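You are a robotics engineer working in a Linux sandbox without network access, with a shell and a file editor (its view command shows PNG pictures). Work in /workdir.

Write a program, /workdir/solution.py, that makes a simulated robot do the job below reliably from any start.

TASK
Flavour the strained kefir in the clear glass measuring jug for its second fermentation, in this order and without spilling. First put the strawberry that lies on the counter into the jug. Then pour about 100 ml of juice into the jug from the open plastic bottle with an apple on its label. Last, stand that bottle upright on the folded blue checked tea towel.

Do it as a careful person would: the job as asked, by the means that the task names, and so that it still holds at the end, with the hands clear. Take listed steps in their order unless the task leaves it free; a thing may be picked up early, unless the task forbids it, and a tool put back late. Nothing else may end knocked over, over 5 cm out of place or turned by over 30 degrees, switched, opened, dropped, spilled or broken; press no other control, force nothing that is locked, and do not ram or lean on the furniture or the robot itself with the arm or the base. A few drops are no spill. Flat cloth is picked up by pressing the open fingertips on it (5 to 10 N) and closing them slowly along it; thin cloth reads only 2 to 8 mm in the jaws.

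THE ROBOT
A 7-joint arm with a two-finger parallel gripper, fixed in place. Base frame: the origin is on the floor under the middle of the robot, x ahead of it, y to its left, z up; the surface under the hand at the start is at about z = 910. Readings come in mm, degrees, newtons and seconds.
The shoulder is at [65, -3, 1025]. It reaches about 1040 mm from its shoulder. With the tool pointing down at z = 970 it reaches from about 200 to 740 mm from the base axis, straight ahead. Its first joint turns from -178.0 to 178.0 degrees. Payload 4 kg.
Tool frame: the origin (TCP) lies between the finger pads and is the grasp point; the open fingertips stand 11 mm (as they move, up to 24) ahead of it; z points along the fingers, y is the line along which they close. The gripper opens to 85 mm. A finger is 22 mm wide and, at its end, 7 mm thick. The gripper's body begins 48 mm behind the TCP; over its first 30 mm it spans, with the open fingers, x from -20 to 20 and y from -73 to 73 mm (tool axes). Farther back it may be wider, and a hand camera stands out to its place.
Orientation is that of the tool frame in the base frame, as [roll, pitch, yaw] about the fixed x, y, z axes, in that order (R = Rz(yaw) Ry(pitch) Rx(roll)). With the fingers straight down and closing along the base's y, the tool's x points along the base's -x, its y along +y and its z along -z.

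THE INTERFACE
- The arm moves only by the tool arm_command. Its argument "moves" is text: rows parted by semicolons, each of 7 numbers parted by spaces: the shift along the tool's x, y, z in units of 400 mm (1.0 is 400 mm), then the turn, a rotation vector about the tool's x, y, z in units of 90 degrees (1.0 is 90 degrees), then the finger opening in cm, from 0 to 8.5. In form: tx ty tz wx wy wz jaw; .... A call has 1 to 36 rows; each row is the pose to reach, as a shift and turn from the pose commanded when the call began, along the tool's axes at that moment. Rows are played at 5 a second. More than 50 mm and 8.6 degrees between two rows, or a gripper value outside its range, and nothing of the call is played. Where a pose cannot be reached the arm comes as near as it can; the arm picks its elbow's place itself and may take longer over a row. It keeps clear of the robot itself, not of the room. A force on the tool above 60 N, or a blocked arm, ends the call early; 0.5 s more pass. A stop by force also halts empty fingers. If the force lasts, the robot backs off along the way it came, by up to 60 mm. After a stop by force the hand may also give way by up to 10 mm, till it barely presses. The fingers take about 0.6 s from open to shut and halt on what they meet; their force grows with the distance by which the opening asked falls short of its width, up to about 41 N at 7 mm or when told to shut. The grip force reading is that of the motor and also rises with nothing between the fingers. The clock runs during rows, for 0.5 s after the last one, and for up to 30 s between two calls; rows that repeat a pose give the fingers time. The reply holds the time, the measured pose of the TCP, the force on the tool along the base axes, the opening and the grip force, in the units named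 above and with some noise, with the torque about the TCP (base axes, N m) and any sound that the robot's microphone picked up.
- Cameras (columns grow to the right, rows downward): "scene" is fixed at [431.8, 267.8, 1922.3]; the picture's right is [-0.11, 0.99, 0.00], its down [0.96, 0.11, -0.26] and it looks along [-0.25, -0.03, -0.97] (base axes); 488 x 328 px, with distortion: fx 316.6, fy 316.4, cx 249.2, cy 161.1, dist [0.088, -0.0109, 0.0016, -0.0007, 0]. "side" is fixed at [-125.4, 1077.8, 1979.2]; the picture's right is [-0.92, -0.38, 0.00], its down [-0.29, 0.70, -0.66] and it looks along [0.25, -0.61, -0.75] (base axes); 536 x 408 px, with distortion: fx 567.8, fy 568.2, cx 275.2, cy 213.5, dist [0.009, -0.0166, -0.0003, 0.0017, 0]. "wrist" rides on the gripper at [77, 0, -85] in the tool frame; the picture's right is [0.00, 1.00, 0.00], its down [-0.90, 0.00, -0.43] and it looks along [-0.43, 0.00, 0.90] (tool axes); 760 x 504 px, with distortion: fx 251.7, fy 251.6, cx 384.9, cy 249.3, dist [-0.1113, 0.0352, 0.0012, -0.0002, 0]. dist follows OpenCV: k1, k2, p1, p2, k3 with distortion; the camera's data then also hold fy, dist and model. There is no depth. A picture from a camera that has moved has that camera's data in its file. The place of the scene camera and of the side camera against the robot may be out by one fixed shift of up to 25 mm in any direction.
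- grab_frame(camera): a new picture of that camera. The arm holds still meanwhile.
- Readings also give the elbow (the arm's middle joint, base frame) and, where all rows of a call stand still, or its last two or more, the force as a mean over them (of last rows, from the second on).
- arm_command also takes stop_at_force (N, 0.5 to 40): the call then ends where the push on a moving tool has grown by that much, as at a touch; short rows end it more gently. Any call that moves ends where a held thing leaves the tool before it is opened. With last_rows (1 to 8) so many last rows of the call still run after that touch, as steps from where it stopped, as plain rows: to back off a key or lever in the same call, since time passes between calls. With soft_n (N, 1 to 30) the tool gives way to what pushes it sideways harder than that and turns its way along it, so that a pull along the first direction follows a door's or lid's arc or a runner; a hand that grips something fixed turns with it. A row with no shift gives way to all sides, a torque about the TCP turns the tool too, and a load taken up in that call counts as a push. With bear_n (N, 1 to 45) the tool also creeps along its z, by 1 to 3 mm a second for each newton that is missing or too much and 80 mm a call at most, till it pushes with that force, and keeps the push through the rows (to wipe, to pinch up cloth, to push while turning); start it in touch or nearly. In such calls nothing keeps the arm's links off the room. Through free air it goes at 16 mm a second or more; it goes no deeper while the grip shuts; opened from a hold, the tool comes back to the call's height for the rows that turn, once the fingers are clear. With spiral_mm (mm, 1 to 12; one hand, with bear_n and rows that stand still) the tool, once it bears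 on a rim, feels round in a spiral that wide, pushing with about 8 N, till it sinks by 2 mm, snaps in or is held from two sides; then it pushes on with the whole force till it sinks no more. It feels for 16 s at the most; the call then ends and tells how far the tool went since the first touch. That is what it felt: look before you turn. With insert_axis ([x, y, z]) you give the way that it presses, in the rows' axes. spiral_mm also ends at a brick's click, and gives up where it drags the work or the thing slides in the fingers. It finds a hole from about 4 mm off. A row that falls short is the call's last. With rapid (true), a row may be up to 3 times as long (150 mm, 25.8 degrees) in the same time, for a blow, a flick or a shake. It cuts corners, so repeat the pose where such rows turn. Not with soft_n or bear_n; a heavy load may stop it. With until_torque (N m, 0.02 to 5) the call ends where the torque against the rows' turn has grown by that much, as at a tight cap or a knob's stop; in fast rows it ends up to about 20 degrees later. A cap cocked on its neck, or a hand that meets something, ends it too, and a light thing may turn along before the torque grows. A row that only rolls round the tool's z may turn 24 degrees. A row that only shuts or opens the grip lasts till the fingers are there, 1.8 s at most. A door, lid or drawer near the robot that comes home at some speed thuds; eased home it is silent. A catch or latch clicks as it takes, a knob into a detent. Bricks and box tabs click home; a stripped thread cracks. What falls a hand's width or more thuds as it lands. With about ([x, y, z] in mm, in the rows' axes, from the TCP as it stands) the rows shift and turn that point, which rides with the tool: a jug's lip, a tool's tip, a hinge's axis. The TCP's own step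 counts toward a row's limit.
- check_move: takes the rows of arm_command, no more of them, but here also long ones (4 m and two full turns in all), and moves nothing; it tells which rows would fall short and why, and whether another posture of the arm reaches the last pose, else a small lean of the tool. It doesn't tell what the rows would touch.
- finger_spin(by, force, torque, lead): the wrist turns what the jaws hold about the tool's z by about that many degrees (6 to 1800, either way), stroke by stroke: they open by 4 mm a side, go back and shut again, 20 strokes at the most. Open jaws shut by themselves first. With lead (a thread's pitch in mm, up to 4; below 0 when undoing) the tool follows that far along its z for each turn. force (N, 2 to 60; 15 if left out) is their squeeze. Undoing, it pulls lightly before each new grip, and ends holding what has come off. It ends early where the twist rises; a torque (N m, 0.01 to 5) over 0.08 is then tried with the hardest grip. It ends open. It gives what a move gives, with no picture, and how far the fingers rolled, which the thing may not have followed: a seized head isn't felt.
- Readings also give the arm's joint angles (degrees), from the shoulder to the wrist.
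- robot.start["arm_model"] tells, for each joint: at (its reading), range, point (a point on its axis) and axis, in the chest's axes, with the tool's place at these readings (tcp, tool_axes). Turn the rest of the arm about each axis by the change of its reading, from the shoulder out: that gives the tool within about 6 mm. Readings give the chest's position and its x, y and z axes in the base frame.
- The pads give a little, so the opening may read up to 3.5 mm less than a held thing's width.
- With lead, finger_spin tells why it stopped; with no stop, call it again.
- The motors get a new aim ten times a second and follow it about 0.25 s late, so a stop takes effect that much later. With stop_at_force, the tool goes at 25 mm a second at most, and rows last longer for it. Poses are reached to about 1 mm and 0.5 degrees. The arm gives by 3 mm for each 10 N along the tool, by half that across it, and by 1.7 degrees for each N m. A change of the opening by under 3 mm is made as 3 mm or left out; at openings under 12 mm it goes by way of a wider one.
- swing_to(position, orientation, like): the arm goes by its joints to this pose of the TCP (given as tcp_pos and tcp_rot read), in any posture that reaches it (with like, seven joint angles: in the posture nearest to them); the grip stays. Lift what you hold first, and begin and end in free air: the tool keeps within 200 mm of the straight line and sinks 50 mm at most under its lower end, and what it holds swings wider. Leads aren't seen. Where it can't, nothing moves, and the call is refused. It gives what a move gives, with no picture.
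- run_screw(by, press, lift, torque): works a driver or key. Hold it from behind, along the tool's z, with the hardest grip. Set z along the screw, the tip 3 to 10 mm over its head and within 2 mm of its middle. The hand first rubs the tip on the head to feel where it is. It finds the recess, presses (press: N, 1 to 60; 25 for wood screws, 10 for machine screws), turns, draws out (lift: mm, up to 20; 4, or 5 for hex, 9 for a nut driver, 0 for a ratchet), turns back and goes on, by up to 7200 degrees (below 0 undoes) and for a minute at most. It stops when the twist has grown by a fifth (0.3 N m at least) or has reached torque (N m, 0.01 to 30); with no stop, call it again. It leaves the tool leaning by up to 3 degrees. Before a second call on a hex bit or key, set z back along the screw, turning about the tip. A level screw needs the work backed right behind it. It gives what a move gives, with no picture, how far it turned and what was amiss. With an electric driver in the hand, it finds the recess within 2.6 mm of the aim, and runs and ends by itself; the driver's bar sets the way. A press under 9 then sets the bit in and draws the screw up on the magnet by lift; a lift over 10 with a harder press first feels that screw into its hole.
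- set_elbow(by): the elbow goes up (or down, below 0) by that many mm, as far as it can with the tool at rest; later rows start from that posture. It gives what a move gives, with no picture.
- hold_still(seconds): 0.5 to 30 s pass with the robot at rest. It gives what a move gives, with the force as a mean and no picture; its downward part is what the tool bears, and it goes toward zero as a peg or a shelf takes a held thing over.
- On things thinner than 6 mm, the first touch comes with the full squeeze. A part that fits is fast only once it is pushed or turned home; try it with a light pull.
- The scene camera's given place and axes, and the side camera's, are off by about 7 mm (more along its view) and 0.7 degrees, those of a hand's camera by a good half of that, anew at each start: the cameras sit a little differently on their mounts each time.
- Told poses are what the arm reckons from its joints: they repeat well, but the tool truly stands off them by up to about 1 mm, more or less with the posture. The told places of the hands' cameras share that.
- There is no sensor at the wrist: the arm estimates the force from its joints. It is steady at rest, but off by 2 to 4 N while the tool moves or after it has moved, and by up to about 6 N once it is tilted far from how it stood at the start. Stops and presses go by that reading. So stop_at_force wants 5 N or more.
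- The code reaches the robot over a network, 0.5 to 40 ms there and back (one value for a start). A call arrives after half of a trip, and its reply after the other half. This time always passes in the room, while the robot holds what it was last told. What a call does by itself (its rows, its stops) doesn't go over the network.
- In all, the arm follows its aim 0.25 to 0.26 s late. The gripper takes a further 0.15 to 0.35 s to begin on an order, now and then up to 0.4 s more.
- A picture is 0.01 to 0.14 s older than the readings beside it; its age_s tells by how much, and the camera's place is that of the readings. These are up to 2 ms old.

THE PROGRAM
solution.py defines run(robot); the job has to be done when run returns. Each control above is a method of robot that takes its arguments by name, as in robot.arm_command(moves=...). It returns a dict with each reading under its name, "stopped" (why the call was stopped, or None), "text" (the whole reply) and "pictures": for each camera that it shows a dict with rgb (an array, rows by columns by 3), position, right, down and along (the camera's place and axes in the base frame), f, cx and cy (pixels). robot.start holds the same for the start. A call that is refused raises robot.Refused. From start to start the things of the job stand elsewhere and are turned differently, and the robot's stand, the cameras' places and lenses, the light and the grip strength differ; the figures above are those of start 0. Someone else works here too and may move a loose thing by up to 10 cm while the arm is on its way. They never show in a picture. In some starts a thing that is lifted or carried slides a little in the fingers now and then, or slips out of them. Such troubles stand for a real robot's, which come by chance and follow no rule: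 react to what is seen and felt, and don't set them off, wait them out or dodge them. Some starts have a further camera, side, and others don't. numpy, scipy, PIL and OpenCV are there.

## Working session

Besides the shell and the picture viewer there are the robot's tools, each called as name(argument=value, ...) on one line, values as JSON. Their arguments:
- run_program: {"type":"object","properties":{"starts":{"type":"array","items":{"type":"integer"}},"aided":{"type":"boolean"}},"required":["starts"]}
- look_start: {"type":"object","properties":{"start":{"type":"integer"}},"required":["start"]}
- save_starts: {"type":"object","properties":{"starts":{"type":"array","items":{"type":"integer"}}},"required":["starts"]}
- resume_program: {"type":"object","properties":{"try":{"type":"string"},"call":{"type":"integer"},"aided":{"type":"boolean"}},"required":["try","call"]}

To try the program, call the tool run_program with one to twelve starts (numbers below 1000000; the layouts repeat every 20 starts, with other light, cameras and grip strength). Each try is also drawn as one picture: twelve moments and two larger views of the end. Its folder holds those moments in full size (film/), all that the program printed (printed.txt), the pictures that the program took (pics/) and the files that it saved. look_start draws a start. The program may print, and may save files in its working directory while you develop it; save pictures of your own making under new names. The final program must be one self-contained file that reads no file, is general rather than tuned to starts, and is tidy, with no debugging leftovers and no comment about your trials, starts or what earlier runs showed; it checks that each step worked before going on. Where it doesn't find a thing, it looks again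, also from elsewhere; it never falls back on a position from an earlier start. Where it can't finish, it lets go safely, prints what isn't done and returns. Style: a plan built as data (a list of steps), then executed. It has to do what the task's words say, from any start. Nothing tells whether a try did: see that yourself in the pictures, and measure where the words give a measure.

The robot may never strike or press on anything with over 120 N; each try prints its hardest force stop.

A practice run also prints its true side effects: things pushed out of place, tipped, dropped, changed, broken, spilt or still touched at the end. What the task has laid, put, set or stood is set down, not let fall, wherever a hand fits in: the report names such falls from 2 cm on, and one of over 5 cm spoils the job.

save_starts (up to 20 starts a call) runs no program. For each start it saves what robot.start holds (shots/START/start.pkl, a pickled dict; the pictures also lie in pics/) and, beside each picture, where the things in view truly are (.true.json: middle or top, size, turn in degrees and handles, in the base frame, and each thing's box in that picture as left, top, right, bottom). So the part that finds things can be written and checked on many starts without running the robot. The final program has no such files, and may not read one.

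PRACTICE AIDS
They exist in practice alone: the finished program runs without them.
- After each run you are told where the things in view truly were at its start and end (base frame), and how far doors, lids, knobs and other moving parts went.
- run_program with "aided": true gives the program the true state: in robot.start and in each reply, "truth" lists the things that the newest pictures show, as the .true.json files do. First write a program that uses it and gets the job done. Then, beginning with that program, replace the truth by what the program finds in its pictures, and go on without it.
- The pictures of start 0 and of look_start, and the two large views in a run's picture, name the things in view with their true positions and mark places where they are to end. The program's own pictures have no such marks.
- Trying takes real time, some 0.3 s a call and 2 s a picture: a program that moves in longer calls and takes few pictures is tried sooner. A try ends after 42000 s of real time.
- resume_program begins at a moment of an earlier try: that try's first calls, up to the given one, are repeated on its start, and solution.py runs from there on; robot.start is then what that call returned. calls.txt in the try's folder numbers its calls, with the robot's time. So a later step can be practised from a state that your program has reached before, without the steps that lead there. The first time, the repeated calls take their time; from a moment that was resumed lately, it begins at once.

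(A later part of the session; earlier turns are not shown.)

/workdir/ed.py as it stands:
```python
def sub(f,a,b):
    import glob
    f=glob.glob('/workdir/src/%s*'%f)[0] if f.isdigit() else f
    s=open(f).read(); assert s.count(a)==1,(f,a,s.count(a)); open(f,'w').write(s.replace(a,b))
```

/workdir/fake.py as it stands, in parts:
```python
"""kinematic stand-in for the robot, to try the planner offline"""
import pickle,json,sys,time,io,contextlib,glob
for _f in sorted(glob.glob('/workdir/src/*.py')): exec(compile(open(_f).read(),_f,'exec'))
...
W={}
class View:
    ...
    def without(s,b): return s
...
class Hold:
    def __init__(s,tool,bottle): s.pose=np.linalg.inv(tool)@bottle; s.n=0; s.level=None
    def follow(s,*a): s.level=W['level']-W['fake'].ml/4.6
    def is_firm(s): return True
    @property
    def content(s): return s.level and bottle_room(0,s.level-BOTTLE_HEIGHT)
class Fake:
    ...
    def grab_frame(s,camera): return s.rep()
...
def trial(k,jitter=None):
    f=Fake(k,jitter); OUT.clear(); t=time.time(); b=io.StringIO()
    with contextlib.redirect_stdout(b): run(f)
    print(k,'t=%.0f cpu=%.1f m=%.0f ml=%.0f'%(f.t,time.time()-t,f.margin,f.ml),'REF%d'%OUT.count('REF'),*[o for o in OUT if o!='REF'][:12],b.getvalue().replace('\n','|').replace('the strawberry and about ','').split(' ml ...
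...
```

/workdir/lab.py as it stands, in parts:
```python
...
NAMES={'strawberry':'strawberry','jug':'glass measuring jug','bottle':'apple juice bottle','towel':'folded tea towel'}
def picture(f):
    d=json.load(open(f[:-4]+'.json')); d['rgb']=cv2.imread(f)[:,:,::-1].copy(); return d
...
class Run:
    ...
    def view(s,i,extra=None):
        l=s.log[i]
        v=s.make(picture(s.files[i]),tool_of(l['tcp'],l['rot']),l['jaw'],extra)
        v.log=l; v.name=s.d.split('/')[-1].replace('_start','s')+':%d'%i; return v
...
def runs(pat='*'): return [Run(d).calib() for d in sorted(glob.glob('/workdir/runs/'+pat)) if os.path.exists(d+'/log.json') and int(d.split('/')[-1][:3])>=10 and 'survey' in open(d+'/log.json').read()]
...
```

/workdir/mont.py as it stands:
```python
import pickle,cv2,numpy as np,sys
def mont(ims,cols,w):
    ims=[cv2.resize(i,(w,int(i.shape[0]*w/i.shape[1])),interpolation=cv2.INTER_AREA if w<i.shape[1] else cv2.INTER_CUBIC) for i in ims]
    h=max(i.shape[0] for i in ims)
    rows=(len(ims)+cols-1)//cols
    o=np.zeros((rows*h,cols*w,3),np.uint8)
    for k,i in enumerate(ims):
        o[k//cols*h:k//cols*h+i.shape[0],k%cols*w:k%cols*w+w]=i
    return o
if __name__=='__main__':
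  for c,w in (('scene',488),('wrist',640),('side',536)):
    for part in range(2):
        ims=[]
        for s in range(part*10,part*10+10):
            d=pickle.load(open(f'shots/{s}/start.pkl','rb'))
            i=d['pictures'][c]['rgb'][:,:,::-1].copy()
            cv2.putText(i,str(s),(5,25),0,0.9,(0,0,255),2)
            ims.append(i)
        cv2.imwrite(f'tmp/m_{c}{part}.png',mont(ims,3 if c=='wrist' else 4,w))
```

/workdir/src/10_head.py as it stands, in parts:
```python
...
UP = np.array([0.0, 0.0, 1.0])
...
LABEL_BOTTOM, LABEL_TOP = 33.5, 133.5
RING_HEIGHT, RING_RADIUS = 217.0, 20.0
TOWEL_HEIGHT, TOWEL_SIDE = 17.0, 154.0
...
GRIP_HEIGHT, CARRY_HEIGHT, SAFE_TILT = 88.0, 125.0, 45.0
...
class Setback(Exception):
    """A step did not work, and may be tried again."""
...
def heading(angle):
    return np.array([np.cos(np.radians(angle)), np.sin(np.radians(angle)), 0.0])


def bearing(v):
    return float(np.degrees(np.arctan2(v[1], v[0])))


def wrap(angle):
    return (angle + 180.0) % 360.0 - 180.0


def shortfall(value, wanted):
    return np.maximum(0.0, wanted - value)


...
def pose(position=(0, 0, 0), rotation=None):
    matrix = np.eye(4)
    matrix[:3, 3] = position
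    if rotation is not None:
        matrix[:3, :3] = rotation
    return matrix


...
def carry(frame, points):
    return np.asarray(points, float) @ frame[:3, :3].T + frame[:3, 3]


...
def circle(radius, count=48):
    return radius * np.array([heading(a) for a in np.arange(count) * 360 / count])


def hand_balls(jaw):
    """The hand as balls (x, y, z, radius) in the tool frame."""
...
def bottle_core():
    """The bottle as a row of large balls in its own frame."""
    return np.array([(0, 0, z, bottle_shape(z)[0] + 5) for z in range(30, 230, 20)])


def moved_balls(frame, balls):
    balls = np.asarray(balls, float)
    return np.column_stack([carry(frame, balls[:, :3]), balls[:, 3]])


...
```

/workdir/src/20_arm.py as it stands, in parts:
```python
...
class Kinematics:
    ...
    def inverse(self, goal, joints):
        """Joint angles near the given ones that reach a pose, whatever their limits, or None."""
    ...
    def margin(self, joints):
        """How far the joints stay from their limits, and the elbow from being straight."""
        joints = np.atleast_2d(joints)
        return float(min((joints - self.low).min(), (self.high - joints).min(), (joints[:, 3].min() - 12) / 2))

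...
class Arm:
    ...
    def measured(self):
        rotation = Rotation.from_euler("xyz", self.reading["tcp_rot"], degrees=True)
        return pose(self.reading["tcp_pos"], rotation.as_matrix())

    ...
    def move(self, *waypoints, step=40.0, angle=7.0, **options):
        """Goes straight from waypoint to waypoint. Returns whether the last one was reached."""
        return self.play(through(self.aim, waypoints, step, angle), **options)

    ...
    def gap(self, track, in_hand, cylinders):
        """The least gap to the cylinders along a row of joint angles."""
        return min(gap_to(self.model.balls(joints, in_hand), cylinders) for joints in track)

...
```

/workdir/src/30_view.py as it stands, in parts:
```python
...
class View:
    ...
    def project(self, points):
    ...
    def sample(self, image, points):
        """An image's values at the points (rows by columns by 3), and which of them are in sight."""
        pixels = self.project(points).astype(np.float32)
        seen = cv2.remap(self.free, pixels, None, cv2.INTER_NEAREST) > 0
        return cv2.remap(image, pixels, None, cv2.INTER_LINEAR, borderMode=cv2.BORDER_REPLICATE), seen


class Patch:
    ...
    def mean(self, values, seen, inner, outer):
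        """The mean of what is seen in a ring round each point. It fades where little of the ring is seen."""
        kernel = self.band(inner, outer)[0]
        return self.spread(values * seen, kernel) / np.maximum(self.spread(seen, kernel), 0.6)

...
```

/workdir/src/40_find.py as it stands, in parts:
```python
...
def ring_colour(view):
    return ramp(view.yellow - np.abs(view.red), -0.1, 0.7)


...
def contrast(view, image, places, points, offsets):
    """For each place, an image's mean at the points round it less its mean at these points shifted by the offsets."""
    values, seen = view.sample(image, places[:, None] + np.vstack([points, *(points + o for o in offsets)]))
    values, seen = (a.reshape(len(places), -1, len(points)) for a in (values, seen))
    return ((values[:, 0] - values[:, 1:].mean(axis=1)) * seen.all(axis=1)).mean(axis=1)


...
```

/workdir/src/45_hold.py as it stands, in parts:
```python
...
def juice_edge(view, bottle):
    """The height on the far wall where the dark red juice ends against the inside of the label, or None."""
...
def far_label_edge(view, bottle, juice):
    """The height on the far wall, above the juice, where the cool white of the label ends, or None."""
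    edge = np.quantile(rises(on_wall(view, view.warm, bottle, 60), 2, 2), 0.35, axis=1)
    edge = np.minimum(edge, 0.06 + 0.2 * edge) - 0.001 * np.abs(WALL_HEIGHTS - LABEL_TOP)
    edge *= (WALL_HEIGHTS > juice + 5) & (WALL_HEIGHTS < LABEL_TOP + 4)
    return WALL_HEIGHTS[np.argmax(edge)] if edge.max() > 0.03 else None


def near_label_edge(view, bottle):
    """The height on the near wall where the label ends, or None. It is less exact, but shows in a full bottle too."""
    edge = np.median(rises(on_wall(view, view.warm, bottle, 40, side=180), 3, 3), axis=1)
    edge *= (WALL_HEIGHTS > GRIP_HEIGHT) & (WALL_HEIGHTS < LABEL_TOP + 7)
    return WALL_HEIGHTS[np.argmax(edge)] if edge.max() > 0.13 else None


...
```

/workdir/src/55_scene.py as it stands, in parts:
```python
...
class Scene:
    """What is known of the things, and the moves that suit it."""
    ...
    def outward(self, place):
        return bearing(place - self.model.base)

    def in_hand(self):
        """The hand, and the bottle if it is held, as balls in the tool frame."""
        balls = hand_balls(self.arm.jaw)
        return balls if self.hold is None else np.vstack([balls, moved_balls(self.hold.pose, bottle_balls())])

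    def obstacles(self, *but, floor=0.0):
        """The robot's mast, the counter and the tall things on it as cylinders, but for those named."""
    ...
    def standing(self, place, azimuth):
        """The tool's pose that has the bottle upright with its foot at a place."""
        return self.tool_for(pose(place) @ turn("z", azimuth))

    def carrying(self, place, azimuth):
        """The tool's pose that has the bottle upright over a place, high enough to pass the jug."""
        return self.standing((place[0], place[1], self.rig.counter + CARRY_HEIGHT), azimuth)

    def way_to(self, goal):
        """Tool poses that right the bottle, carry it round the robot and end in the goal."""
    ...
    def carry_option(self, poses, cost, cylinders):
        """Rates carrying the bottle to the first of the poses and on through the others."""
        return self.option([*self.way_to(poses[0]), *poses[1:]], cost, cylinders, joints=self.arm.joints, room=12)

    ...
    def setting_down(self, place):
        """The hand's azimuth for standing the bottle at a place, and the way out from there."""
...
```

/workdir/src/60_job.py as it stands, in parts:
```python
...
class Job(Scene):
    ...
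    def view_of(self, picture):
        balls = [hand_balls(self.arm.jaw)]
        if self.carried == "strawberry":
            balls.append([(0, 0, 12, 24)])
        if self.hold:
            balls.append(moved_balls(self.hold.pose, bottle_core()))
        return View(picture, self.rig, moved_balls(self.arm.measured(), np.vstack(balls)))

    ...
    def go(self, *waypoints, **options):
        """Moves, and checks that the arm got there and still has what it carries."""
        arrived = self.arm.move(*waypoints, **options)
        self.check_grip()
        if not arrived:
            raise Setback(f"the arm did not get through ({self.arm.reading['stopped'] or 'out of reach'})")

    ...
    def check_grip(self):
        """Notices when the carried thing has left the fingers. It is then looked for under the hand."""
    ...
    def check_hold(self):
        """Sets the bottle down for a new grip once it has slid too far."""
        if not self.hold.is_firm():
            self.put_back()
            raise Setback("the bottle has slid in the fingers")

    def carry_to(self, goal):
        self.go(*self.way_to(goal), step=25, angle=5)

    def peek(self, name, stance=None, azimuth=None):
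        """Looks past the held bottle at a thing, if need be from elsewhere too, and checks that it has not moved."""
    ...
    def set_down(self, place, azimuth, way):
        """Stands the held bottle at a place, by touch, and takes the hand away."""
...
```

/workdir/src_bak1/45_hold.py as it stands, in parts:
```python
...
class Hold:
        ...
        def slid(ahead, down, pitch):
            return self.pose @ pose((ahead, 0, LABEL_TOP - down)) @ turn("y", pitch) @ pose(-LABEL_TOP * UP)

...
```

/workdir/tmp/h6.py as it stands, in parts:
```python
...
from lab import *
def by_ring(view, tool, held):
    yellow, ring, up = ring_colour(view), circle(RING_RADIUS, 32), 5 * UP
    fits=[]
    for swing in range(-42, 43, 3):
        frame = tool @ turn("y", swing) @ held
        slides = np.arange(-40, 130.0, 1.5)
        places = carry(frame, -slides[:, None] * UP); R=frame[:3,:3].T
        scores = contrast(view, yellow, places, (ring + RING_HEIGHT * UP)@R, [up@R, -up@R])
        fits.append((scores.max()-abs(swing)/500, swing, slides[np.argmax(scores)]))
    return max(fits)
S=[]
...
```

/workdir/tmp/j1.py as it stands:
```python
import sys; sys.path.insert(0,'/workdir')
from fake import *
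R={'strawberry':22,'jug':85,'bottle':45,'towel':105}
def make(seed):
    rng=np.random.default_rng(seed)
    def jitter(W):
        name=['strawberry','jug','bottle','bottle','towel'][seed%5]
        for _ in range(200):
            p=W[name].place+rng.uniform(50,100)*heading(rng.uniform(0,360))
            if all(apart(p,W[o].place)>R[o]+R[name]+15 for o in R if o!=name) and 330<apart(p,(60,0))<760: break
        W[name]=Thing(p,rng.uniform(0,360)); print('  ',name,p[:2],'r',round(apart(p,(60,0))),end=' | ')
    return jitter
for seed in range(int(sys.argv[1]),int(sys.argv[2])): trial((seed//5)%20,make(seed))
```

```bash
cd /workdir && cat > tmp/h7.py <<'E'
import sys; sys.path.insert(0,'/workdir')
from lab import *
ims=[]
for name,i in (('027_start21',15),('027_start47',18)):
    r=runs(name)[0]; v=r.view(i); l=r.log[i]; t=l['truth'][NAMES['bottle']]
    B=v.tool@np.array(l['held']); B[:3,3]=np.array(t['centre'])-116.5*B[:3,2]
    im=cv2.resize(v.rgb[:,:,::-1].copy(),None,fx=3,fy=3)
    for rad,h,c in ((20,217,(0,0,255)),(17,233,(255,0,0))):
        for p in v.project(carry(B,circle(rad,48)+h*UP)): cv2.circle(im,tuple(np.round(p*3+1).astype(int)),2,c,-1)
    ims.append(im[:750,760:1560]); print(t, v.place-B[:3,3])
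cv2.imwrite('tmp/a.png',np.hstack(ims))
E
python3 tmp/h7.py
```

```text
{'name': 'apple juice bottle', 'centre': [602.0, -56.0, 1105.0], 'size': [74.0, 74.0, 233.0], 'yaw': 8.0, 'tilt': 0, 'foot_top_z': [988.0, 1222.0]} [-11.6  54.6 234.5]
{'name': 'apple juice bottle', 'centre': [589.0, 0.0, 1145.0], 'size': [74.0, 74.0, 233.0], 'yaw': -40.0, 'tilt': 1, 'foot_top_z': [1029.0, 1262.0]} [-49.3  38.  221.6]
```

View /workdir/tmp/a.png

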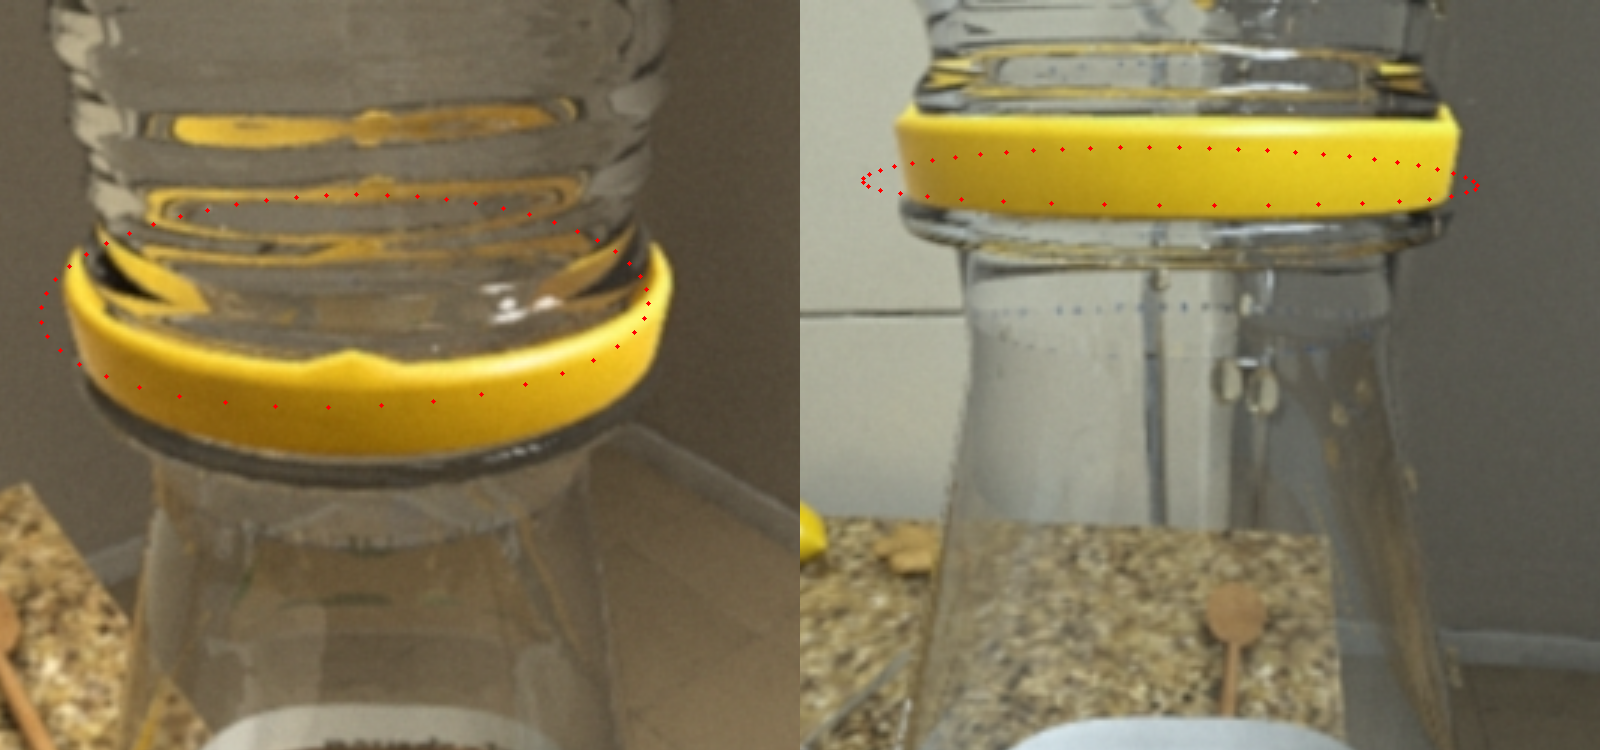

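```bash
cd /workdir && python3 - <<'E'
s=open('tmp/h6.py').read()
a=s.index('def by_ring'); b=s.index('S=[]')
s=s[:a]+'''def by_ring(view, tool, held):
    bottle=tool@held
    heights=np.arange(RING_HEIGHT-140,RING_HEIGHT+20,0.25)
    arc=19*np.array([heading(180+a) for a in np.linspace(-60,60,25)])
    y,seen=view.sample(ring_colour(view),carry(bottle,arc+heights[:,None,None]*UP))
    y=y*seen
    band=cv2.blur(y,(1,12))
    sc=(band-np.maximum(np.roll(band,22,0),np.roll(band,-22,0))).mean(axis=1)
    return sc.max(),0,RING_HEIGHT-heights[np.argmax(sc)]
'''+s[b:]
open('tmp/h8.py','w').write(s)
E
python3 tmp/h8.py '0[23]*'
```

```text
023s11:18 peek true 22 score 0.01 swing 0 slide 33
023s11:19 set_down true 27 score 0.15 swing 0 slide 30
023s11:20 set_down true 27 score 0.14 swing 0 slide 30
023s12:14 take_bottle true -0 score 0.15 swing 0 slide 62
023s12:15 take_bottle true -0 score 0.15 swing 0 slide 63
023s3:23 set_down true 22 score 0.10 swing 0 slide 135
026s12:14 take_bottle true -0 score 0.15 swing 0 slide 62
026s12:15 take_bottle true 0 score 0.14 swing 0 slide 62
026s17:19 set_down true 23 score 0.18 swing 0 slide 28
026s17:20 set_down true 22 score 0.16 swing 0 slide 28
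026s18:14 take_bottle true -0 score 0.12 swing 0 slide 49
026s18:15 take_bottle true 1 score 0.16 swing 0 slide 62
026s19:14 take_bottle true -0 score 0.12 swing 0 slide 46
027s21:15 take_bottle true 47 score 0.59 swing 0 slide 47
027s21:16 set_down true 47 score 0.67 swing 0 slide 47
027s21:17 set_down true 46 score 0.67 swing 0 slide 47
027s21:23 take_bottle true 1 score 0.11 swing 0 slide 62
027s47:16 peek true 24 score 0.47 swing 0 slide 24
027s47:17 pour true 25 score 0.43 swing 0 slide 25
027s47:18 set_down true 32 score 0.83 swing 0 slide 30
027s47:19 set_down true 31 score 0.85 swing 0 slide 30
029s27:25 take_bottle true -0 score 0.15 swing 0 slide 55
029s27:26 take_bottle true 1 score 0.14 swing 0 slide 56
030s22:23 take_bottle true -0 score 0.12 swing 0 slide 64
030s22:24 take_bottle true 0 score 0.14 swing 0 slide 64
030s41:27 take_bottle true -0 score 0.13 swing 0 slide 52
030s41:28 take_bottle true 0 score 0.12 swing 0 slide 52
030s76:32 set_down true 25 score 0.03 swing 0 slide 136
030s76:33 set_down true 24 score 0.08 swing 0 slide 139
031s102:16 take_bottle true nan score 0.85 swing 0 slide 58
031s102:18 peek true nan score 0.14 swing 0 slide 140
031s102:19 peek true nan score 0.30 swing 0 slide 108
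031s102:20 pour true nan score 0.46 swing 0 slide 99
031s102:21 peek true nan score 0.60 swing 0 slide 92
031s102:22 set_down true nan score 0.54 swing 0 slide 91
031s102:23 set_down true nan score 0.93 swing 0 slide 80
031s102:24 peek true nan score 0.87 swing 0 slide 40
031s102:25 set_down true nan score 0.91 swing 0 slide 39
031s102:26 set_down true nan score 0.88 swing 0 slide 39
031s106:18 pour true nan score 0.12 swing 0 slide 105
031s107:15 take_bottle true nan score 0.13 swing 0 slide 54
031s107:16 take_bottle true nan score 0.13 swing 0 slide 56
031s109:18 set_down true nan score 0.30 swing 0 slide 30
341 [0.  0.1]
```

```bash
cd /workdir && cat > tmp/h9.py <<'E'
import sys; sys.path.insert(0,'/workdir')
from lab import *
def ring_height(view, bottle):
    heights = np.arange(RING_HEIGHT - 120, RING_HEIGHT + 60, 0.5)
    arc = carry(bottle, (RING_RADIUS - 1) * np.array([heading(angle) for angle in range(120, 241, 5)]))
    places, yellow = heights[:, None] * bottle[:3, 2], ring_colour(view) ** 2
    scores = np.minimum(*(contrast(view, yellow, places, arc, [way * bottle[:3, 2]]) for way in (-5, 5)))
    return heights[np.argmax(scores)], scores.max()
S=[]; E={}
for r in runs(sys.argv[1]):
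    if int(r.d.split('/')[-1][:3])<23: continue
    for i,l in enumerate(r.log):
        if l.get('held') is None: continue
        v=r.view(i); T=v.tool
        if l['who'][0]=='take_bottle' and 'take_bottle' not in r.log[i-1]['who'][:1]:
            H=np.array(l['held']); c0=carry(np.linalg.inv(T),l['truth'][NAMES['bottle']]['centre']) if l['truth'] else None
        d=H[:3,:3].T@(carry(np.linalg.inv(T),l['truth'][NAMES['bottle']]['centre'])-c0) if l['truth'] else [0,0,np.nan]
        h,s=ring_height(v,T@H); S.append(s)
        if s>0.08: print(v.name,l['who'][0],'true %.0f'%-d[2],'score %.2f slide %.0f'%(s,RING_HEIGHT-h))
        if l['truth']:
            n=near_label_edge(v,T@H); E.setdefault(l['who'][0]=='peek',[]).append((v.name,-d[2],n and LABEL_TOP-n+d[2]))
for k,e in E.items():
    a=np.array([x[2] for x in e if x[2] is not None]); print('peek' if k else 'upright',len(e),'none',len(e)-len(a),np.quantile(a,[0,.05,.25,.5,.75,.95,1]))
    print([(x[0],round(x[1]),x[2] and round(x[2])) for x in e if k and (x[2] is None or abs(x[2])>5)])
E
python3 tmp/h9.py '0[23]*'
```

```text
026s18:14 take_bottle true -0 score 0.17 slide 49
026s18:15 take_bottle true 1 score 0.19 slide 62
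027s21:15 take_bottle true 47 score 0.68 slide 48
027s21:16 set_down true 47 score 0.76 slide 47
027s21:17 set_down true 46 score 0.78 slide 46
027s47:18 set_down true 32 score 0.84 slide 30
027s47:19 set_down true 31 score 0.85 slide 30
030s41:31 pour true 0 score 0.09 slide 46
031s102:15 take_bottle true nan score 0.15 slide 52
031s102:16 take_bottle true nan score 0.96 slide 57
031s102:17 peek true nan score 0.11 slide 76
031s102:18 peek true nan score 0.14 slide 65
031s102:19 peek true nan score 0.51 slide 110
031s102:20 pour true nan score 0.61 slide 100
031s102:21 peek true nan score 0.73 slide 92
031s102:22 set_down true nan score 0.73 slide 92
031s102:23 set_down true nan score 0.99 slide 80
031s102:24 peek true nan score 0.91 slide 40
031s102:25 set_down true nan score 0.91 slide 38
031s102:26 set_down true nan score 0.89 slide 38
031s106:18 pour true nan score 0.10 slide 106
031s108:21 set_down true nan score 0.10 slide 26
upright 183 none 15 [-16.9  -3.7  -1.2   0.1   1.    4.2   8.9]
[]
peek 79 none 6 [-20.7  -3.4  -1.1   0.1   1.1   4.4   7.2]
[('023s11:16', 14, -21), ('023s11:18', 22, None), ('027s47:16', 24, 7), ('028s36:16', -1, None), ('028s36:18', 2, None), ('028s56:16', 6, 7), ('028s56:18', 5, 7), ('030s76:27', 3, None), ('030s76:30', 15, None), ('030s76:31', 19, None)]
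```

```bash
cd /workdir && cp -r src src_bak3 && python3 - <<'E'
from ed import sub
sub('45','''class Hold:
''','''def ring_height(view, bottle):
    """The height at which the near side of the neck's ring shows, or None. It comes into view after a long slide."""
    heights, axis = np.arange(RING_HEIGHT - 120, RING_HEIGHT + 60, 0.5), bottle[:3, 2]
    arc = carry(bottle, (RING_RADIUS - 1) * np.array([heading(angle) for angle in range(120, 241, 5)]))
    yellow = ring_colour(view) ** 2
    band = np.minimum(*(contrast(view, yellow, np.outer(heights, axis), arc, [way * axis]) for way in (-5, 5)))
    return heights[np.argmax(band)] if band.max() > 0.38 else None


class Hold:
''')
sub('45','''        """If the bottle is upright, reads the level and tells by the label's top how far the bottle has slid."""
        bottle = tool @ self.pose
        if bottle[2, 2] < 0.99:
            return
        juice, near = juice_edge(view, bottle), near_label_edge(view, bottle)
        far = juice and far_label_edge(view, bottle, juice)
        if far and near and abs(far - near) > 7 and far - juice < 18:
            far = None
        slide = LABEL_TOP - (far or near or LABEL_TOP)
        self.pose, self.level = self.pose @ pose(-slide * UP), far and juice + slide
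''','''        """Tells by the ring or the label's top how far the bottle has slid. If it is upright, reads the level too."""
        bottle = tool @ self.pose
        ring, near = ring_height(view, bottle), near_label_edge(view, bottle)
        if ring:
            slide, self.level = RING_HEIGHT - ring, None
        elif bottle[2, 2] < 0.99:
            slide = shortfall(near or LABEL_TOP, LABEL_TOP)
        else:
            juice = juice_edge(view, bottle)
            far = juice and far_label_edge(view, bottle, juice)
            if far and near and abs(far - near) > 7 and far - juice < 18:
                far = None
            slide = LABEL_TOP - (far or near or LABEL_TOP)
            self.level = far and juice + slide
        self.pose = self.pose @ pose(-slide * UP)
''')
sub('10','88.0, 125.0, 45.0','88.0, 140.0, 45.0')
sub('60','''        balls = [hand_balls(self.arm.jaw)]
        if self.carried == "strawberry":
            balls.append([(0, 0, 12, 24)])
        if self.hold:
            balls.append(moved_balls(self.hold.pose, bottle_core()))
        return View(picture, self.rig, moved_balls(self.arm.measured(), np.vstack(balls)))

    def look(self):
        view = self.view_of(self.arm.robot.grab_frame(camera="wrist")["pictures"]["wrist"])
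        if self.hold:
            self.hold.follow(view, self.arm.measured())
        return view
''','''        balls = hand_balls(self.arm.jaw)
        if self.carried == "strawberry":
            balls = np.vstack([balls, (0, 0, 12, 24)])
        return View(picture, self.rig, moved_balls(self.arm.measured(), balls))

    def look(self):
        """Takes a picture. A held bottle is checked in it, and then left out of it."""
        view = self.view_of(self.arm.robot.grab_frame(camera="wrist")["pictures"]["wrist"])
        if self.hold is None:
            return view
        self.hold.follow(view, self.arm.measured())
        return view.without(moved_balls(self.arm.measured() @ self.hold.pose, bottle_core()))
''')
sub('60','''        self.way_out = []
        self.look()
        self.check_hold()
''','''        way, self.way_out = self.way_out, []
        self.look()
        if not self.hold.is_firm():
            self.lower(place, azimuth, way)
            raise Setback("the bottle has slid in the fingers")
''')
sub('60','''        self.peek("jug", stance)
''','''        self.peek("jug", stance)
        self.check_hold()
''')
sub('60','''    def set_down(self, place, azimuth, way):
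        """Stands the held bottle at a place, by touch, and takes the hand away."""
        self.carry_to(self.carrying(place, azimuth))
        self.look()
        self.way_out = [(CARRY_HEIGHT - 40) * UP]
        self.go(self.standing(place + 30 * UP, azimuth), step=15, angle=3)
        self.look()
''','''    def set_down(self, place):
        """Carries the held bottle to a place and stands it there."""
        azimuth, way = self.setting_down(place)
        self.carry_to(self.carrying(place, azimuth))
        self.look()
        self.lower(place, azimuth, way)

    def lower(self, place, azimuth, way):
        """Stands the bottle on the place under it, by touch, and takes the hand away."""
        self.way_out = [(CARRY_HEIGHT - 40) * UP]
        self.arm.move(self.standing(place + 30 * UP, azimuth), step=15, angle=3, stop_at_force=15)
        self.check_grip()
        self.look()
''')
sub('60','self.set_down(self.taken_from.place, *self.setting_down(self.taken_from.place))','self.set_down(self.taken_from.place)')
sub('60','''        place = self.things["towel"].place + TOWEL_HEIGHT * UP
        self.set_down(place, *self.setting_down(place))
''','''        self.set_down(self.things["towel"].place + TOWEL_HEIGHT * UP)
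''')
E
python3 fake.py | cut -c1-200
```

```text
0 t=140 cpu=2.4 m=16 ml=107 REF0 straw 2(36) straw 9(78) jug 2(96) bottl 5(18) bottl 10(42)[10.  1.  0.] pour 6(7) down 14(11) bottl 0(6) down 16(11) Done: 99
1 t=135 cpu=2.8 m=14 ml=105 REF0 straw 10(36) straw 2(89) jug 1(99) bottl 10(30) bottl 22(42)[18.  4.  0.] pour 7(10) down 8(15) bottl 2(6) down 5(15) Done: 99
2 t=128 cpu=2.7 m=13 ml=109 REF0 straw 3(33) straw 2(174) jug 2(83) bottl 10(26) bottl 15(17)[10.  7.  1.] pour 6(16) down 7(20) bottl 1(4) down 9(9) Done: 100
3 t=128 cpu=2.5 m=14 ml=107 REF0 straw 2(29) straw 24(51) jug 1(99) bottl 2(29) bottl 5(54)[10.  1.  0.] pour 7(10) down 15(9) bottl 0(6) down 16(9) Done: 99
4 t=130 cpu=2.5 m=10 ml=107 REF0 straw 2(39) straw 1(124) jug 1(74) bottl 2(30) bottl 22(36)[26.  4.  0.] pour 6(15) down 5(12) bottl 0(8) down 6(12) Done: 100
5 t=131 cpu=2.4 m=13 ml=109 REF0 straw 1(40) straw 3(137) jug 1(93) bottl 10(30) bottl 14(36)[18.  4.  0.] pour 7(14) down 25(9) bottl 9(4) down 15(11) Done: 100
6 t=134 cpu=2.3 m=12 ml=108 REF0 straw 2(38) straw 20(54) jug 1(99) bottl 11(23) bottl 6(42)[10.  1.  0.] pour 6(8) down 11(11) bottl 0(6) down 13(11) Done: 100
7 t=130 cpu=2.7 m=17 ml=105 REF0 straw 2(40) straw 1(142) jug 1(83) bottl 2(29) bottl 9(54)[18.  1.  0.] pour 6(17) down 4(14) bottl 0(8) down 5(14) Done: 98
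8 t=126 cpu=2.4 m=14 ml=111 REF0 straw 47(20) straw 68(5) jug 1(94) bottl 10(24) bottl 6(48)[10.  1.  0.] pour 6(11) down 5(18) bottl 0(6) down 6(11) Done: 99
9 t=131 cpu=2.4 m=16 ml=106 REF0 straw 31(23) straw 75(5) jug 2(73) bottl 2(29) bottl 47(18)[26.  1.  0.] pour 6(15) down 4(12) bottl 0(8) down 5(13) Done: 99
10 t=131 cpu=2.7 m=12 ml=105 REF1 straw 2(36) straw 22(89) jug 17(23) bottl 2(29) bottl 5(51)[10.  1.  0.] pour 5(18) down 4(16) bottl 0(7) down 5(15) Done: 99
11 t=127 cpu=2.6 m=16 ml=109 REF0 straw 31(25) straw 54(4) jug 1(88) bottl 12(24) bottl 20(36)[26.  4.  0.] pour 7(12) down 5(17) bottl 1(11) down 5(20) Done: 99
12 t=134 cpu=2.8 m=10 ml=107 REF0 straw 3(36) straw 1(144) jug 6(70) bottl 9(29) bottl 5(54)[10.  1.  0.] pour 5(20) down 4(13) bottl 0(8) down 5(13) Done: 99
13 t=135 cpu=2.8 m=17 ml=106 REF0 straw 1(34) straw 2(146) jug 4(69) bottl 2(29) bottl 5(54)[10.  1.  0.] pour 8(10) down 56(1) bottl 10(4) down 7(8) Done: 99
14 t=119 cpu=2.7 m=18 ml=110 REF0 straw 2(40) straw 5(111) jug 1(81) bottl 2(29) bottl 7(26)[10.  4.  1.] pour 6(16) down 9(8) bottl 0(5) down 5(8) Done: 99
15 t=134 cpu=2.7 m=7 ml=106 REF0 straw 11(32) straw 3(100) jug 17(23) bottl 2(23) bottl 35(16)[18.  4.  0.] pour 17(17) down 5(15) bottl 0(6) down 6(12) Done: 99
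16 t=128 cpu=2.2 m=4 ml=105 REF0 straw 3(30) straw 2(118) jug 1(85) bottl 2(27) bottl 81(6)[26.  4.  0.] pour 6(12) down 7(6) bottl 15(6) down 13(6) Done: 98
17 t=126 cpu=2.6 m=5 ml=109 REF0 straw 2(42) straw 2(157) jug 1(92) bottl 3(29) bottl 6(54)[10.  1.  1.] pour 6(11) down 33(2) bottl 0(6) down 35(2) Done: 99
18 t=126 cpu=3.0 m=9 ml=106 REF0 straw 2(30) straw 40(21) jug 14(28) bottl 2(29) bottl 8(39)[10.  4.  1.] pour 5(18) down 5(13) bottl 0(6) down 6(13) Done: 99
19 t=125 cpu=2.5 m=17 ml=108 REF0 straw 10(40) straw 34(34) jug 1(91) bottl 3(29) bottl 9(42)[10.  4.  0.] pour 6(10) down 9(12) bottl 0(7) down 11(12) Done: 100
```

```bash
cd /workdir && grep -vE "hold_|  g t|^ *$|swing" runs/031_start103/printed.txt | sed -E 's/ F \[[^]]*\]//' | cut -c1-150 | awk '/set_jaw\/take_bottle/,/HOLD/' | head -50; grep -c REFUSED runs/031*/printed.txt; grep -h "NONE" -B1 runs/031*/printed.txt | grep -E "NONE" | sort | uniq -c
```

```text
34 arm_c set_jaw/take_bottle/_run_code t 53.7 [385.0, 228.9, 1106.0] w 85.0 0.1 q [33, 12, -3, 82, 1, 86, 44]
37 PIC 10 locate take_bottle _run_code
   SEE bottle [753.0, -13.8, 910.0] -36
41 arm_c approach/take_bottle/_run_code t 68.3 [735.6, -38.1, 1182.9] w 85.0 0.0 q [-24, 39, 3, 49, 124, -83, -97]
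42 PIC 11 approach take_bottle _run_code
   SEE bottle [754.4, -14.0, 910.0] -40
43 arm_c approach/take_bottle/_run_code t 71.3 [698.5, -92.2, 1108.2] w 85.0 0.0 q [-40, 46, -6, 75, 103, -82, -61]
44 PIC 12 approach take_bottle _run_code
   SEE bottle [753.1, -15.1, 910.0] -41
45 arm_c approach/take_bottle/_run_code t 73.9 [696.8, -92.7, 1018.0] w 85.0 0.1 q [-41, 53, -8, 78, 102, -80, -50]
46 PIC 13 approach take_bottle _run_code
   SEE bottle [754.6, -14.0, 910.0] -41
47 arm_c approach/take_bottle/_run_code t 75.8 [726.2, -53.4, 1007.6] w 85.0 0.1 q [-36, 54, -9, 78, 100, -75, -49]
48 PIC 14 approach take_bottle _run_code
   SEE bottle NONE
49 arm_c leave/approach/take_bottle t 80.1 [736.8, -37.6, 1182.8] w 85.0 0.1 q [-34, 42, -7, 68, 102, -78, -72]
53 PIC 15 locate approach take_bottle
   SEE bottle [753.3, -13.8, 910.0] -36
Trying to pick up the bottle: the bottle did not show at its place.
54 arm_c set_jaw/recover/_run_code t 89.1 [607.8, -11.0, 1184.1] w 85.0 0.1 q [-10, 1, -9, 100, 0, 30, 0]
55 arm_c set_jaw/take_bottle/_run_code t 89.9 [607.8, -11.0, 1184.2] w 85.0 0.0 q [-10, 1, -9, 100, 0, 30, 0]
57 PIC 16 locate take_bottle _run_code
   SEE bottle [753.2, -13.9, 910.0] -36
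61 arm_c approach/take_bottle/_run_code t 101.4 [735.8, -38.3, 1182.9] w 85.0 0.1 q [-24, 39, 3, 49, 124, -83, -97]
62 PIC 17 approach take_bottle _run_code
   SEE bottle [754.6, -14.2, 910.0] -40
63 arm_c approach/take_bottle/_run_code t 104.2 [698.4, -92.5, 1108.4] w 85.0 0.1 q [-40, 46, -7, 75, 103, -82, -61]
64 PIC 18 approach take_bottle _run_code
   SEE bottle [753.0, -15.8, 910.0] -40
65 arm_c approach/take_bottle/_run_code t 106.8 [696.3, -93.8, 1017.4] w 85.0 0.1 q [-40, 53, -7, 79, 102, -80, -50]
66 PIC 19 approach take_bottle _run_code
   SEE bottle [754.5, -14.5, 910.0] -40
67 arm_c approach/take_bottle/_run_code t 108.8 [726.0, -53.8, 1008.0] w 85.0 0.0 q [-36, 54, -9, 78, 100, -75, -50]
68 arm_c approach/take_bottle/_run_code t 110.4 [754.0, -15.3, 998.1] w 85.0 0.1 q [-32, 56, -10, 76, 98, -71, -49]
69 arm_c set_jaw/take_bottle/_run_code t 111.7 [753.5, -15.3, 998.8] w 68.2 20.4 q [-32, 56, -10, 76, 98, -71, -49]
70 PIC 20 take_bottle _run_code _run_module_as_main
   HOLD [-87.5, 0.1, 16.7] level None None
runs/031_start100/printed.txt:0
runs/031_start101/printed.txt:2
runs/031_start102/printed.txt:0
runs/031_start103/printed.txt:0
runs/031_start104/printed.txt:1
runs/031_start105/printed.txt:1
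runs/031_start106/printed.txt:1
runs/031_start107/printed.txt:1
runs/031_start108/printed.txt:0
runs/031_start109/printed.txt:1
      2    SEE bottle NONE
      6    SEE jug NONE
      1    SEE towel NONE
```

```bash
cd /workdir && python3 - <<'E'
from ed import sub
sub('fake.py',"    def follow(s,*a): s.level=W['level']-W['fake'].ml/4.6","    def follow(s,*a):\n        s.level=W['level']-W['fake'].ml/4.6; s.n+=1\n        if s.n==2: s.pose=s.pose@pose(-float(os.environ.get('SLIDE',0))*UP)")
sub('fake.py',"import pickle,","import os,pickle,")
sub('fake.py',"W={}\n","W={}; CARRY_HEIGHT=float(os.environ.get('CH',CARRY_HEIGHT))\n")
E
(for ch in 125 132 140; do echo CH $ch; CH=$ch SLIDE=24 python3 fake.py 0 3 5 13 15 16 17 | sed -E 's/straw.*\] //' ; done > tmp/o1.txt) & (for ch in 132; do echo CH $ch; CH=$ch python3 fake.py 0 3 5 13 15 16 17 | sed -E 's/straw.*\] //' ; done > tmp/o2.txt); wait; cat tmp/o1.txt tmp/o2.txt
```

```text
CH 125
0 t=140 cpu=2.5 m=16 ml=108 REF0 pour 7(7) down 4(13) bottl 0(7) down 5(13) Done: 100
3 t=129 cpu=2.6 m=14 ml=107 REF0 pour 7(8) down 5(11) bottl 0(6) down 6(11) Done: 99
5 t=131 cpu=2.4 m=12 ml=109 REF0 pour 7(11) down 20(8) bottl 5(5) down 8(9) Done: 100
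13 t=137 cpu=2.9 m=17 ml=106 REF0 pour 8(8) down 10(5) bottl 6(3) down 5(14) Done: 99
15 t=133 cpu=2.7 m=7 ml=106 REF0 pour 19(15) down 5(12) bottl 0(6) down 6(11) Done: 99
16 t=124 cpu=2.3 m=4 ml=106 REF0 pour 7(11) down 5(10) bottl 0(7) down 6(11) Done: 99
17 t=127 cpu=2.6 m=6 ml=109 REF0 pour 6(11) down 30(2) bottl 0(6) down 31(2) Done: 99
CH 132
0 t=141 cpu=2.5 m=16 ml=108 REF0 pour 7(7) down 4(13) bottl 0(7) down 5(13) Done: 100
3 t=129 cpu=2.7 m=14 ml=107 REF0 pour 7(8) down 5(11) bottl 0(6) down 6(11) Done: 99
5 t=130 cpu=2.5 m=12 ml=110 REF0 pour 7(12) down 5(9) bottl 0(6) down 7(9) Done: 99
13 t=138 cpu=3.0 m=17 ml=106 REF0 pour 8(9) down 10(5) bottl 7(3) down 5(14) Done: 99
15 t=133 cpu=2.7 m=7 ml=106 REF0 pour 20(14) down 5(13) bottl 0(6) down 6(11) Done: 99
16 t=125 cpu=2.2 m=4 ml=106 REF0 pour 7(12) down 5(10) bottl 0(7) down 6(11) Done: 99
17 t=127 cpu=2.6 m=6 ml=109 REF0 pour 6(10) down 30(2) bottl 0(6) down 31(2) Done: 99
CH 140
0 t=141 cpu=2.4 m=16 ml=108 REF0 pour 7(6) down 4(13) bottl 0(7) down 5(13) Done: 100
3 t=129 cpu=2.7 m=14 ml=107 REF0 pour 7(7) down 5(11) bottl 0(6) down 6(11) Done: 99
5 t=131 cpu=2.5 m=12 ml=110 REF0 pour 7(12) down 6(9) bottl 0(7) down 7(9) Done: 99
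13 t=138 cpu=2.9 m=17 ml=106 REF0 pour 8(12) down 11(5) bottl 7(3) down 5(14) Done: 99
15 t=134 cpu=2.9 m=7 ml=106 REF0 pour 21(11) down 5(13) bottl 0(7) down 6(11) Done: 99
16 t=125 cpu=2.2 m=4 ml=106 REF0 pour 7(14) down 5(10) bottl 0(7) down 6(11) Done: 99
17 t=127 cpu=2.7 m=6 ml=109 REF0 pour 6(10) down 30(2) bottl 0(6) down 31(2) Done: 99
CH 132
0 t=139 cpu=2.4 m=16 ml=107 REF0 pour 6(7) down 15(11) bottl 0(6) down 16(11) Done: 99
3 t=127 cpu=2.6 m=14 ml=107 REF0 pour 7(10) down 14(9) bottl 0(6) down 16(9) Done: 99
5 t=131 cpu=2.4 m=14 ml=109 REF0 pour 7(14) down 27(9) bottl 8(4) down 14(11) Done: 100
13 t=136 cpu=2.9 m=17 ml=106 REF0 pour 8(9) down 56(1) bottl 10(4) down 8(8) Done: 99
15 t=133 cpu=2.7 m=7 ml=106 REF0 pour 16(17) down 5(15) bottl 0(6) down 6(12) Done: 99
16 t=127 cpu=2.3 m=4 ml=107 REF0 pour 7(14) down 5(12) bottl 0(7) down 6(12) Done: 100
17 t=126 cpu=2.6 m=5 ml=109 REF0 pour 6(11) down 33(2) bottl 0(5) down 35(2) Done: 99
```

```bash
cd /workdir && cat > tmp/d1.py <<'E'
import sys; sys.path.insert(0,'/workdir')
import fake
from fake import *
orig=Scene.setting_down; N=[0]
def sd(self,place):
    N[0]+=1
    if N[0]==1:
        cyl=self.obstacles(floor=-20); print('q',self.arm.joints,'place',place,'jug',self.things['jug'].place, 'aside now',wrap(bearing((self.arm.aim@self.hold.pose)[:3,0])-self.outward((self.arm.aim@self.hold.pose)[:3,3])))
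        for aside in (-100, -85, -70, -55, -40, -25, 0, 25, 40, 55, 70, 85, 100):
            az=self.outward(place)+aside; down=self.standing(place,az)
            poses=[*self.way_to(self.carrying(place,az)),down]; q=self.arm.joints; o=[]
            for p in poses:
                q=self.model.inverse(p,q)
                if q is None: o.append('X'); break
                o.append('%.0f/%.0f'%(self.model.margin(q),self.arm.gap([q],self.in_hand(),cyl)))
            print(aside,*o,q)
    return orig(self,place)
Scene.setting_down=sd
for k in sys.argv[1:]: N[0]=0; trial(int(k))
E
python3 tmp/d1.py 13 17 | cut -c1-200
```

```text
13 t=135 cpu=3.2 m=17 ml=106 REF0 straw 1(34) straw 2(146) jug 4(69) bottl 2(29) bottl 5(54)[10.  1.  0.] pour 8(10) down 56(1) bottl 10(4) down 7(8) q [ 93.  55.  -1.  49. -99. -89.  76.] place [ 94.
17 t=126 cpu=2.9 m=5 ml=109 REF0 straw 2(42) straw 2(157) jug 1(92) bottl 3(29) bottl 6(54)[10.  1.  1.] pour 6(11) down 33(2) bottl 0(6) down 35(2) q [  0.  25.  -2. 108.  87. -71. -48.] place [237. 
```

```bash
cd /workdir && sed -i "s/print('q'/print(file=sys.stderr,*('q'/; s/\[:3,3\])))$/[:3,3]))))/; s/print(aside,\*o,q)/print(aside,*o,q,file=sys.stderr)/" tmp/d1.py && python3 tmp/d1.py 13 17 2>&1 | cut -c1-200
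```

```text
q [ 93.  55.  -1.  49. -99. -89.  76.] place [ 94. 633. 927.] jug [330. 513. 910.] aside now -66.02022995307878
-100 18/46 14/48 10/55 4/63 X None
-85 18/46 17/48 16/56 15/63 13/58 10/54 7/51 7/51 11/34 [ 113.   67.   -2.   45. -107. -106.   63.]
-70 18/46 20/49 21/52 22/37 24/22 23/8 22/-5 22/-5 25/33 [ 114.   56.   -2.   71. -102.  -92.   52.]
-55 18/46 22/49 25/37 28/14 31/-8 34/-30 36/-51 36/-51 38/-1 [114.  48.  -2.  90. -91. -79.  42.]
-40 18/46 24/49 29/24 33/-4 37/-29 41/-50 44/-63 44/-63 38/-23 [112.  42.  -2. 107. -74. -70.  31.]
-25 18/46 26/46 32/13 38/-15 43/-34 39/-39 32/-43 32/-43 26/-21 [105.  38.  -2. 119. -50. -65.  19.]
0 18/46 29/36 37/0 44/-16 34/-11 27/1 23/22 23/22 16/34 [ 84.  35.  -3. 129.  -0. -64.   2.]
25 18/46 32/28 42/-2 36/3 28/27 27/58 32/85 32/85 26/34 [ 62.  38.  -6. 119.  51. -62. -15.]
40 18/46 33/24 44/0 32/19 28/53 33/89 44/110 44/110 39/13 [ 56.  42.  -7. 106.  76. -65. -29.]
55 18/46 35/20 42/6 30/37 31/78 42/99 36/103 36/103 39/1 [ 53.  49.  -8.  90.  96. -74. -42.]
70 18/46 36/17 38/14 30/55 36/79 39/93 26/101 26/101 29/-2 [ 54.  57.  -9.  70. 109. -86. -54.]
85 18/46 38/15 36/23 31/63 44/80 32/90 10/106 10/106 15/3 [  57.   68.  -10.   45.  116. -102.  -65.]
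100 18/46 39/14 34/34 34/64 39/81 22/91 X None
13 t=135 cpu=3.2 m=17 ml=106 REF0 straw 1(34) straw 2(146) jug 4(69) bottl 2(29) bottl 5(54)[10.  1.  0.] pour 8(10) down 56(1) bottl 10(4) down 7(8) Done: 99
q [  0.  25.  -2. 108.  87. -71. -48.] place [237. 482. 927.] jug [397. 344. 910.] aside now 43.095648601468724
-100 37/46 17/41 10/41 20/41 34/11 14/22 -7/68 -7/68 -0/34 [  96.   62.   -3.   59. -118. -117.   48.]
-85 37/46 18/41 10/41 15/41 30/12 24/-3 6/21 6/21 12/34 [ 100.   54.   -4.   78. -114. -105.   42.]
-70 37/46 20/41 10/41 11/41 22/18 34/-10 18/-18 18/-18 23/24 [ 102.   47.   -5.   95. -106.  -94.   36.]
-55 37/46 22/41 12/41 9/41 15/33 25/-10 30/-32 30/-32 32/-2 [103.  41.  -5. 111. -95. -85.  28.]
-40 37/46 24/41 14/41 9/41 10/41 16/3 25/-35 25/-35 19/-12 [101.  36.  -6. 126. -78. -79.  19.]
-25 37/46 25/41 16/41 10/41 7/41 9/33 14/-19 14/-19 6/3 [ 94.  33.  -6. 139. -55. -78.   9.]
0 37/46 29/41 22/41 15/41 10/41 7/50 4/60 4/60 -6/25 [ 65.  32.  -6. 151.  -1. -82.   3.]
25 37/46 33/41 28/41 24/41 21/41 17/50 14/77 14/77 6/12 [ 38.  33.  -4. 139.  55. -73.  -5.]
40 37/46 35/41 33/41 31/41 29/41 27/51 25/78 25/78 19/-9 [ 31.  36.  -4. 126.  79. -74. -18.]
55 37/46 37/41 38/41 38/41 38/41 36/52 34/79 34/79 34/-28 [ 30.  40.  -4. 111.  97. -80. -29.]
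70 37/46 40/41 38/41 34/41 30/41 26/53 22/81 22/81 28/-27 [ 32.  47.  -4.  95. 110. -89. -38.]
85 37/46 40/41 34/41 28/41 22/41 16/52 10/79 10/79 16/-27 [  35.   54.   -4.   78.  118. -101.  -45.]
100 37/46 38/41 30/41 21/41 13/41 5/51 -4/78 -4/78 3/-7 [  40.   62.   -4.   58.  123. -114.  -51.]
17 t=126 cpu=3.0 m=5 ml=109 REF0 straw 2(42) straw 2(157) jug 1(92) bottl 3(29) bottl 6(54)[10.  1.  1.] pour 6(11) down 33(2) bottl 0(6) down 35(2) Done: 99
```

```bash
cd /workdir && python3 - <<'E'
from ed import sub
sub('10','88.0, 140.0, 45.0','88.0, 135.0, 45.0')
sub('55','''        for aside in (-100, -85, -70, -55, -40, -25, 0, 25, 40, 55, 70, 85, 100):
''','''        for aside in range(-100, 101, 10):
''')
sub('55','''                options[azimuth, cost], ways[azimuth, cost] = self.carry_option(poses, cost + abs(aside) / 15, cylinders), way
''','''                options[azimuth, cost] = self.carry_option(poses, cost + abs(aside) / 15, cylinders)
                ways[azimuth, cost] = way
''')
E
export OMP_NUM_THREADS=1 OPENBLAS_NUM_THREADS=1
(python3 tmp/j1.py 0 60 > tmp/j1a.out 2>&1) & (python3 tmp/j1.py 60 100 > tmp/j1b.out 2>&1; python3 fake.py > tmp/f.out); wait; cat tmp/j1a.out tmp/j1b.out | grep -c Done;  cat tmp/j1a.out tmp/j1b.out | grep -E "Trying|Not done|SHORT" | cut -c1-330; sed -E 's/straw.*\] //' tmp/f.out | cut -c1-120; awk 'length>120{print FILENAME": "FNR": "length}' src/*.py
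```

```text
99
   strawberry [554. -14.] r 494 | 13 t=122 cpu=6.5 m=17 ml=106 REF0 straw 1(40) straw 1(144) jug 4(69) bottl 2(29) bottl 5(54)[10.  1.  0.] pour 8(10) down 32(3) down 32(3) down 32(3) down 32(3) down 32(3) down 32(3) Trying to stand the bottle on the towel: there is no way to look past the bottle.|Trying to stand the bottle on t
0 t=140 cpu=3.0 m=15 ml=107 REF0 pour 6(7) down 14(16) bottl 0(6) down 15(16) Done: 99
1 t=135 cpu=3.5 m=14 ml=106 REF0 pour 7(10) down 9(26) bottl 3(6) down 5(24) Done: 100
2 t=128 cpu=3.2 m=14 ml=109 REF0 pour 6(16) down 8(28) bottl 0(4) down 10(14) Done: 100
3 t=127 cpu=3.2 m=14 ml=107 REF0 pour 7(10) down 14(12) bottl 0(5) down 16(12) Done: 99
4 t=130 cpu=3.2 m=10 ml=107 REF0 pour 6(16) down 4(19) bottl 0(9) down 6(19) Done: 100
5 t=131 cpu=3.0 m=11 ml=109 REF0 pour 7(13) down 26(14) bottl 8(4) down 9(14) Done: 100
6 t=132 cpu=2.9 m=12 ml=108 REF0 pour 6(7) down 11(17) bottl 0(6) down 12(17) Done: 100
7 t=130 cpu=3.2 m=17 ml=105 REF0 pour 6(17) down 4(21) bottl 0(8) down 5(20) Done: 98
8 t=125 cpu=3.0 m=14 ml=111 REF0 pour 6(11) down 4(26) bottl 0(6) down 6(15) Done: 99
9 t=131 cpu=2.9 m=16 ml=106 REF0 pour 6(15) down 4(19) bottl 0(9) down 5(22) Done: 99
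10 t=130 cpu=3.4 m=12 ml=106 REF1 pour 5(18) down 4(26) bottl 0(7) down 5(23) Done: 99
11 t=126 cpu=3.3 m=16 ml=109 REF0 pour 7(12) down 6(25) bottl 3(9) down 5(28) Done: 99
12 t=134 cpu=3.5 m=10 ml=107 REF0 pour 5(17) down 3(22) bottl 0(7) down 4(22) Done: 99
13 t=124 cpu=6.6 m=17 ml=106 REF0 pour 8(10) down 32(3) down 32(3) down 32(3) down 32(3) down 32(3) down 32(3) Trying to
14 t=119 cpu=3.3 m=17 ml=110 REF0 pour 6(16) down 10(14) bottl 1(5) down 5(14) Done: 100
15 t=133 cpu=4.1 m=7 ml=106 REF0 pour 17(17) down 5(21) bottl 0(7) down 7(16) Done: 99
16 t=129 cpu=3.5 m=4 ml=105 REF0 pour 7(14) down 8(12) bottl 0(7) down 7(18) Done: 98
17 t=126 cpu=3.5 m=9 ml=109 REF0 pour 6(11) down 32(2) bottl 0(6) down 33(2) Done: 99
18 t=125 cpu=3.9 m=9 ml=106 REF0 pour 5(18) down 4(18) bottl 0(6) down 6(18) Done: 99
19 t=124 cpu=2.9 m=18 ml=108 REF0 pour 6(10) down 6(21) bottl 0(7) down 8(21) Done: 100
src/55_scene.py: 152: 121
src/60_job.py: 91: 121
```

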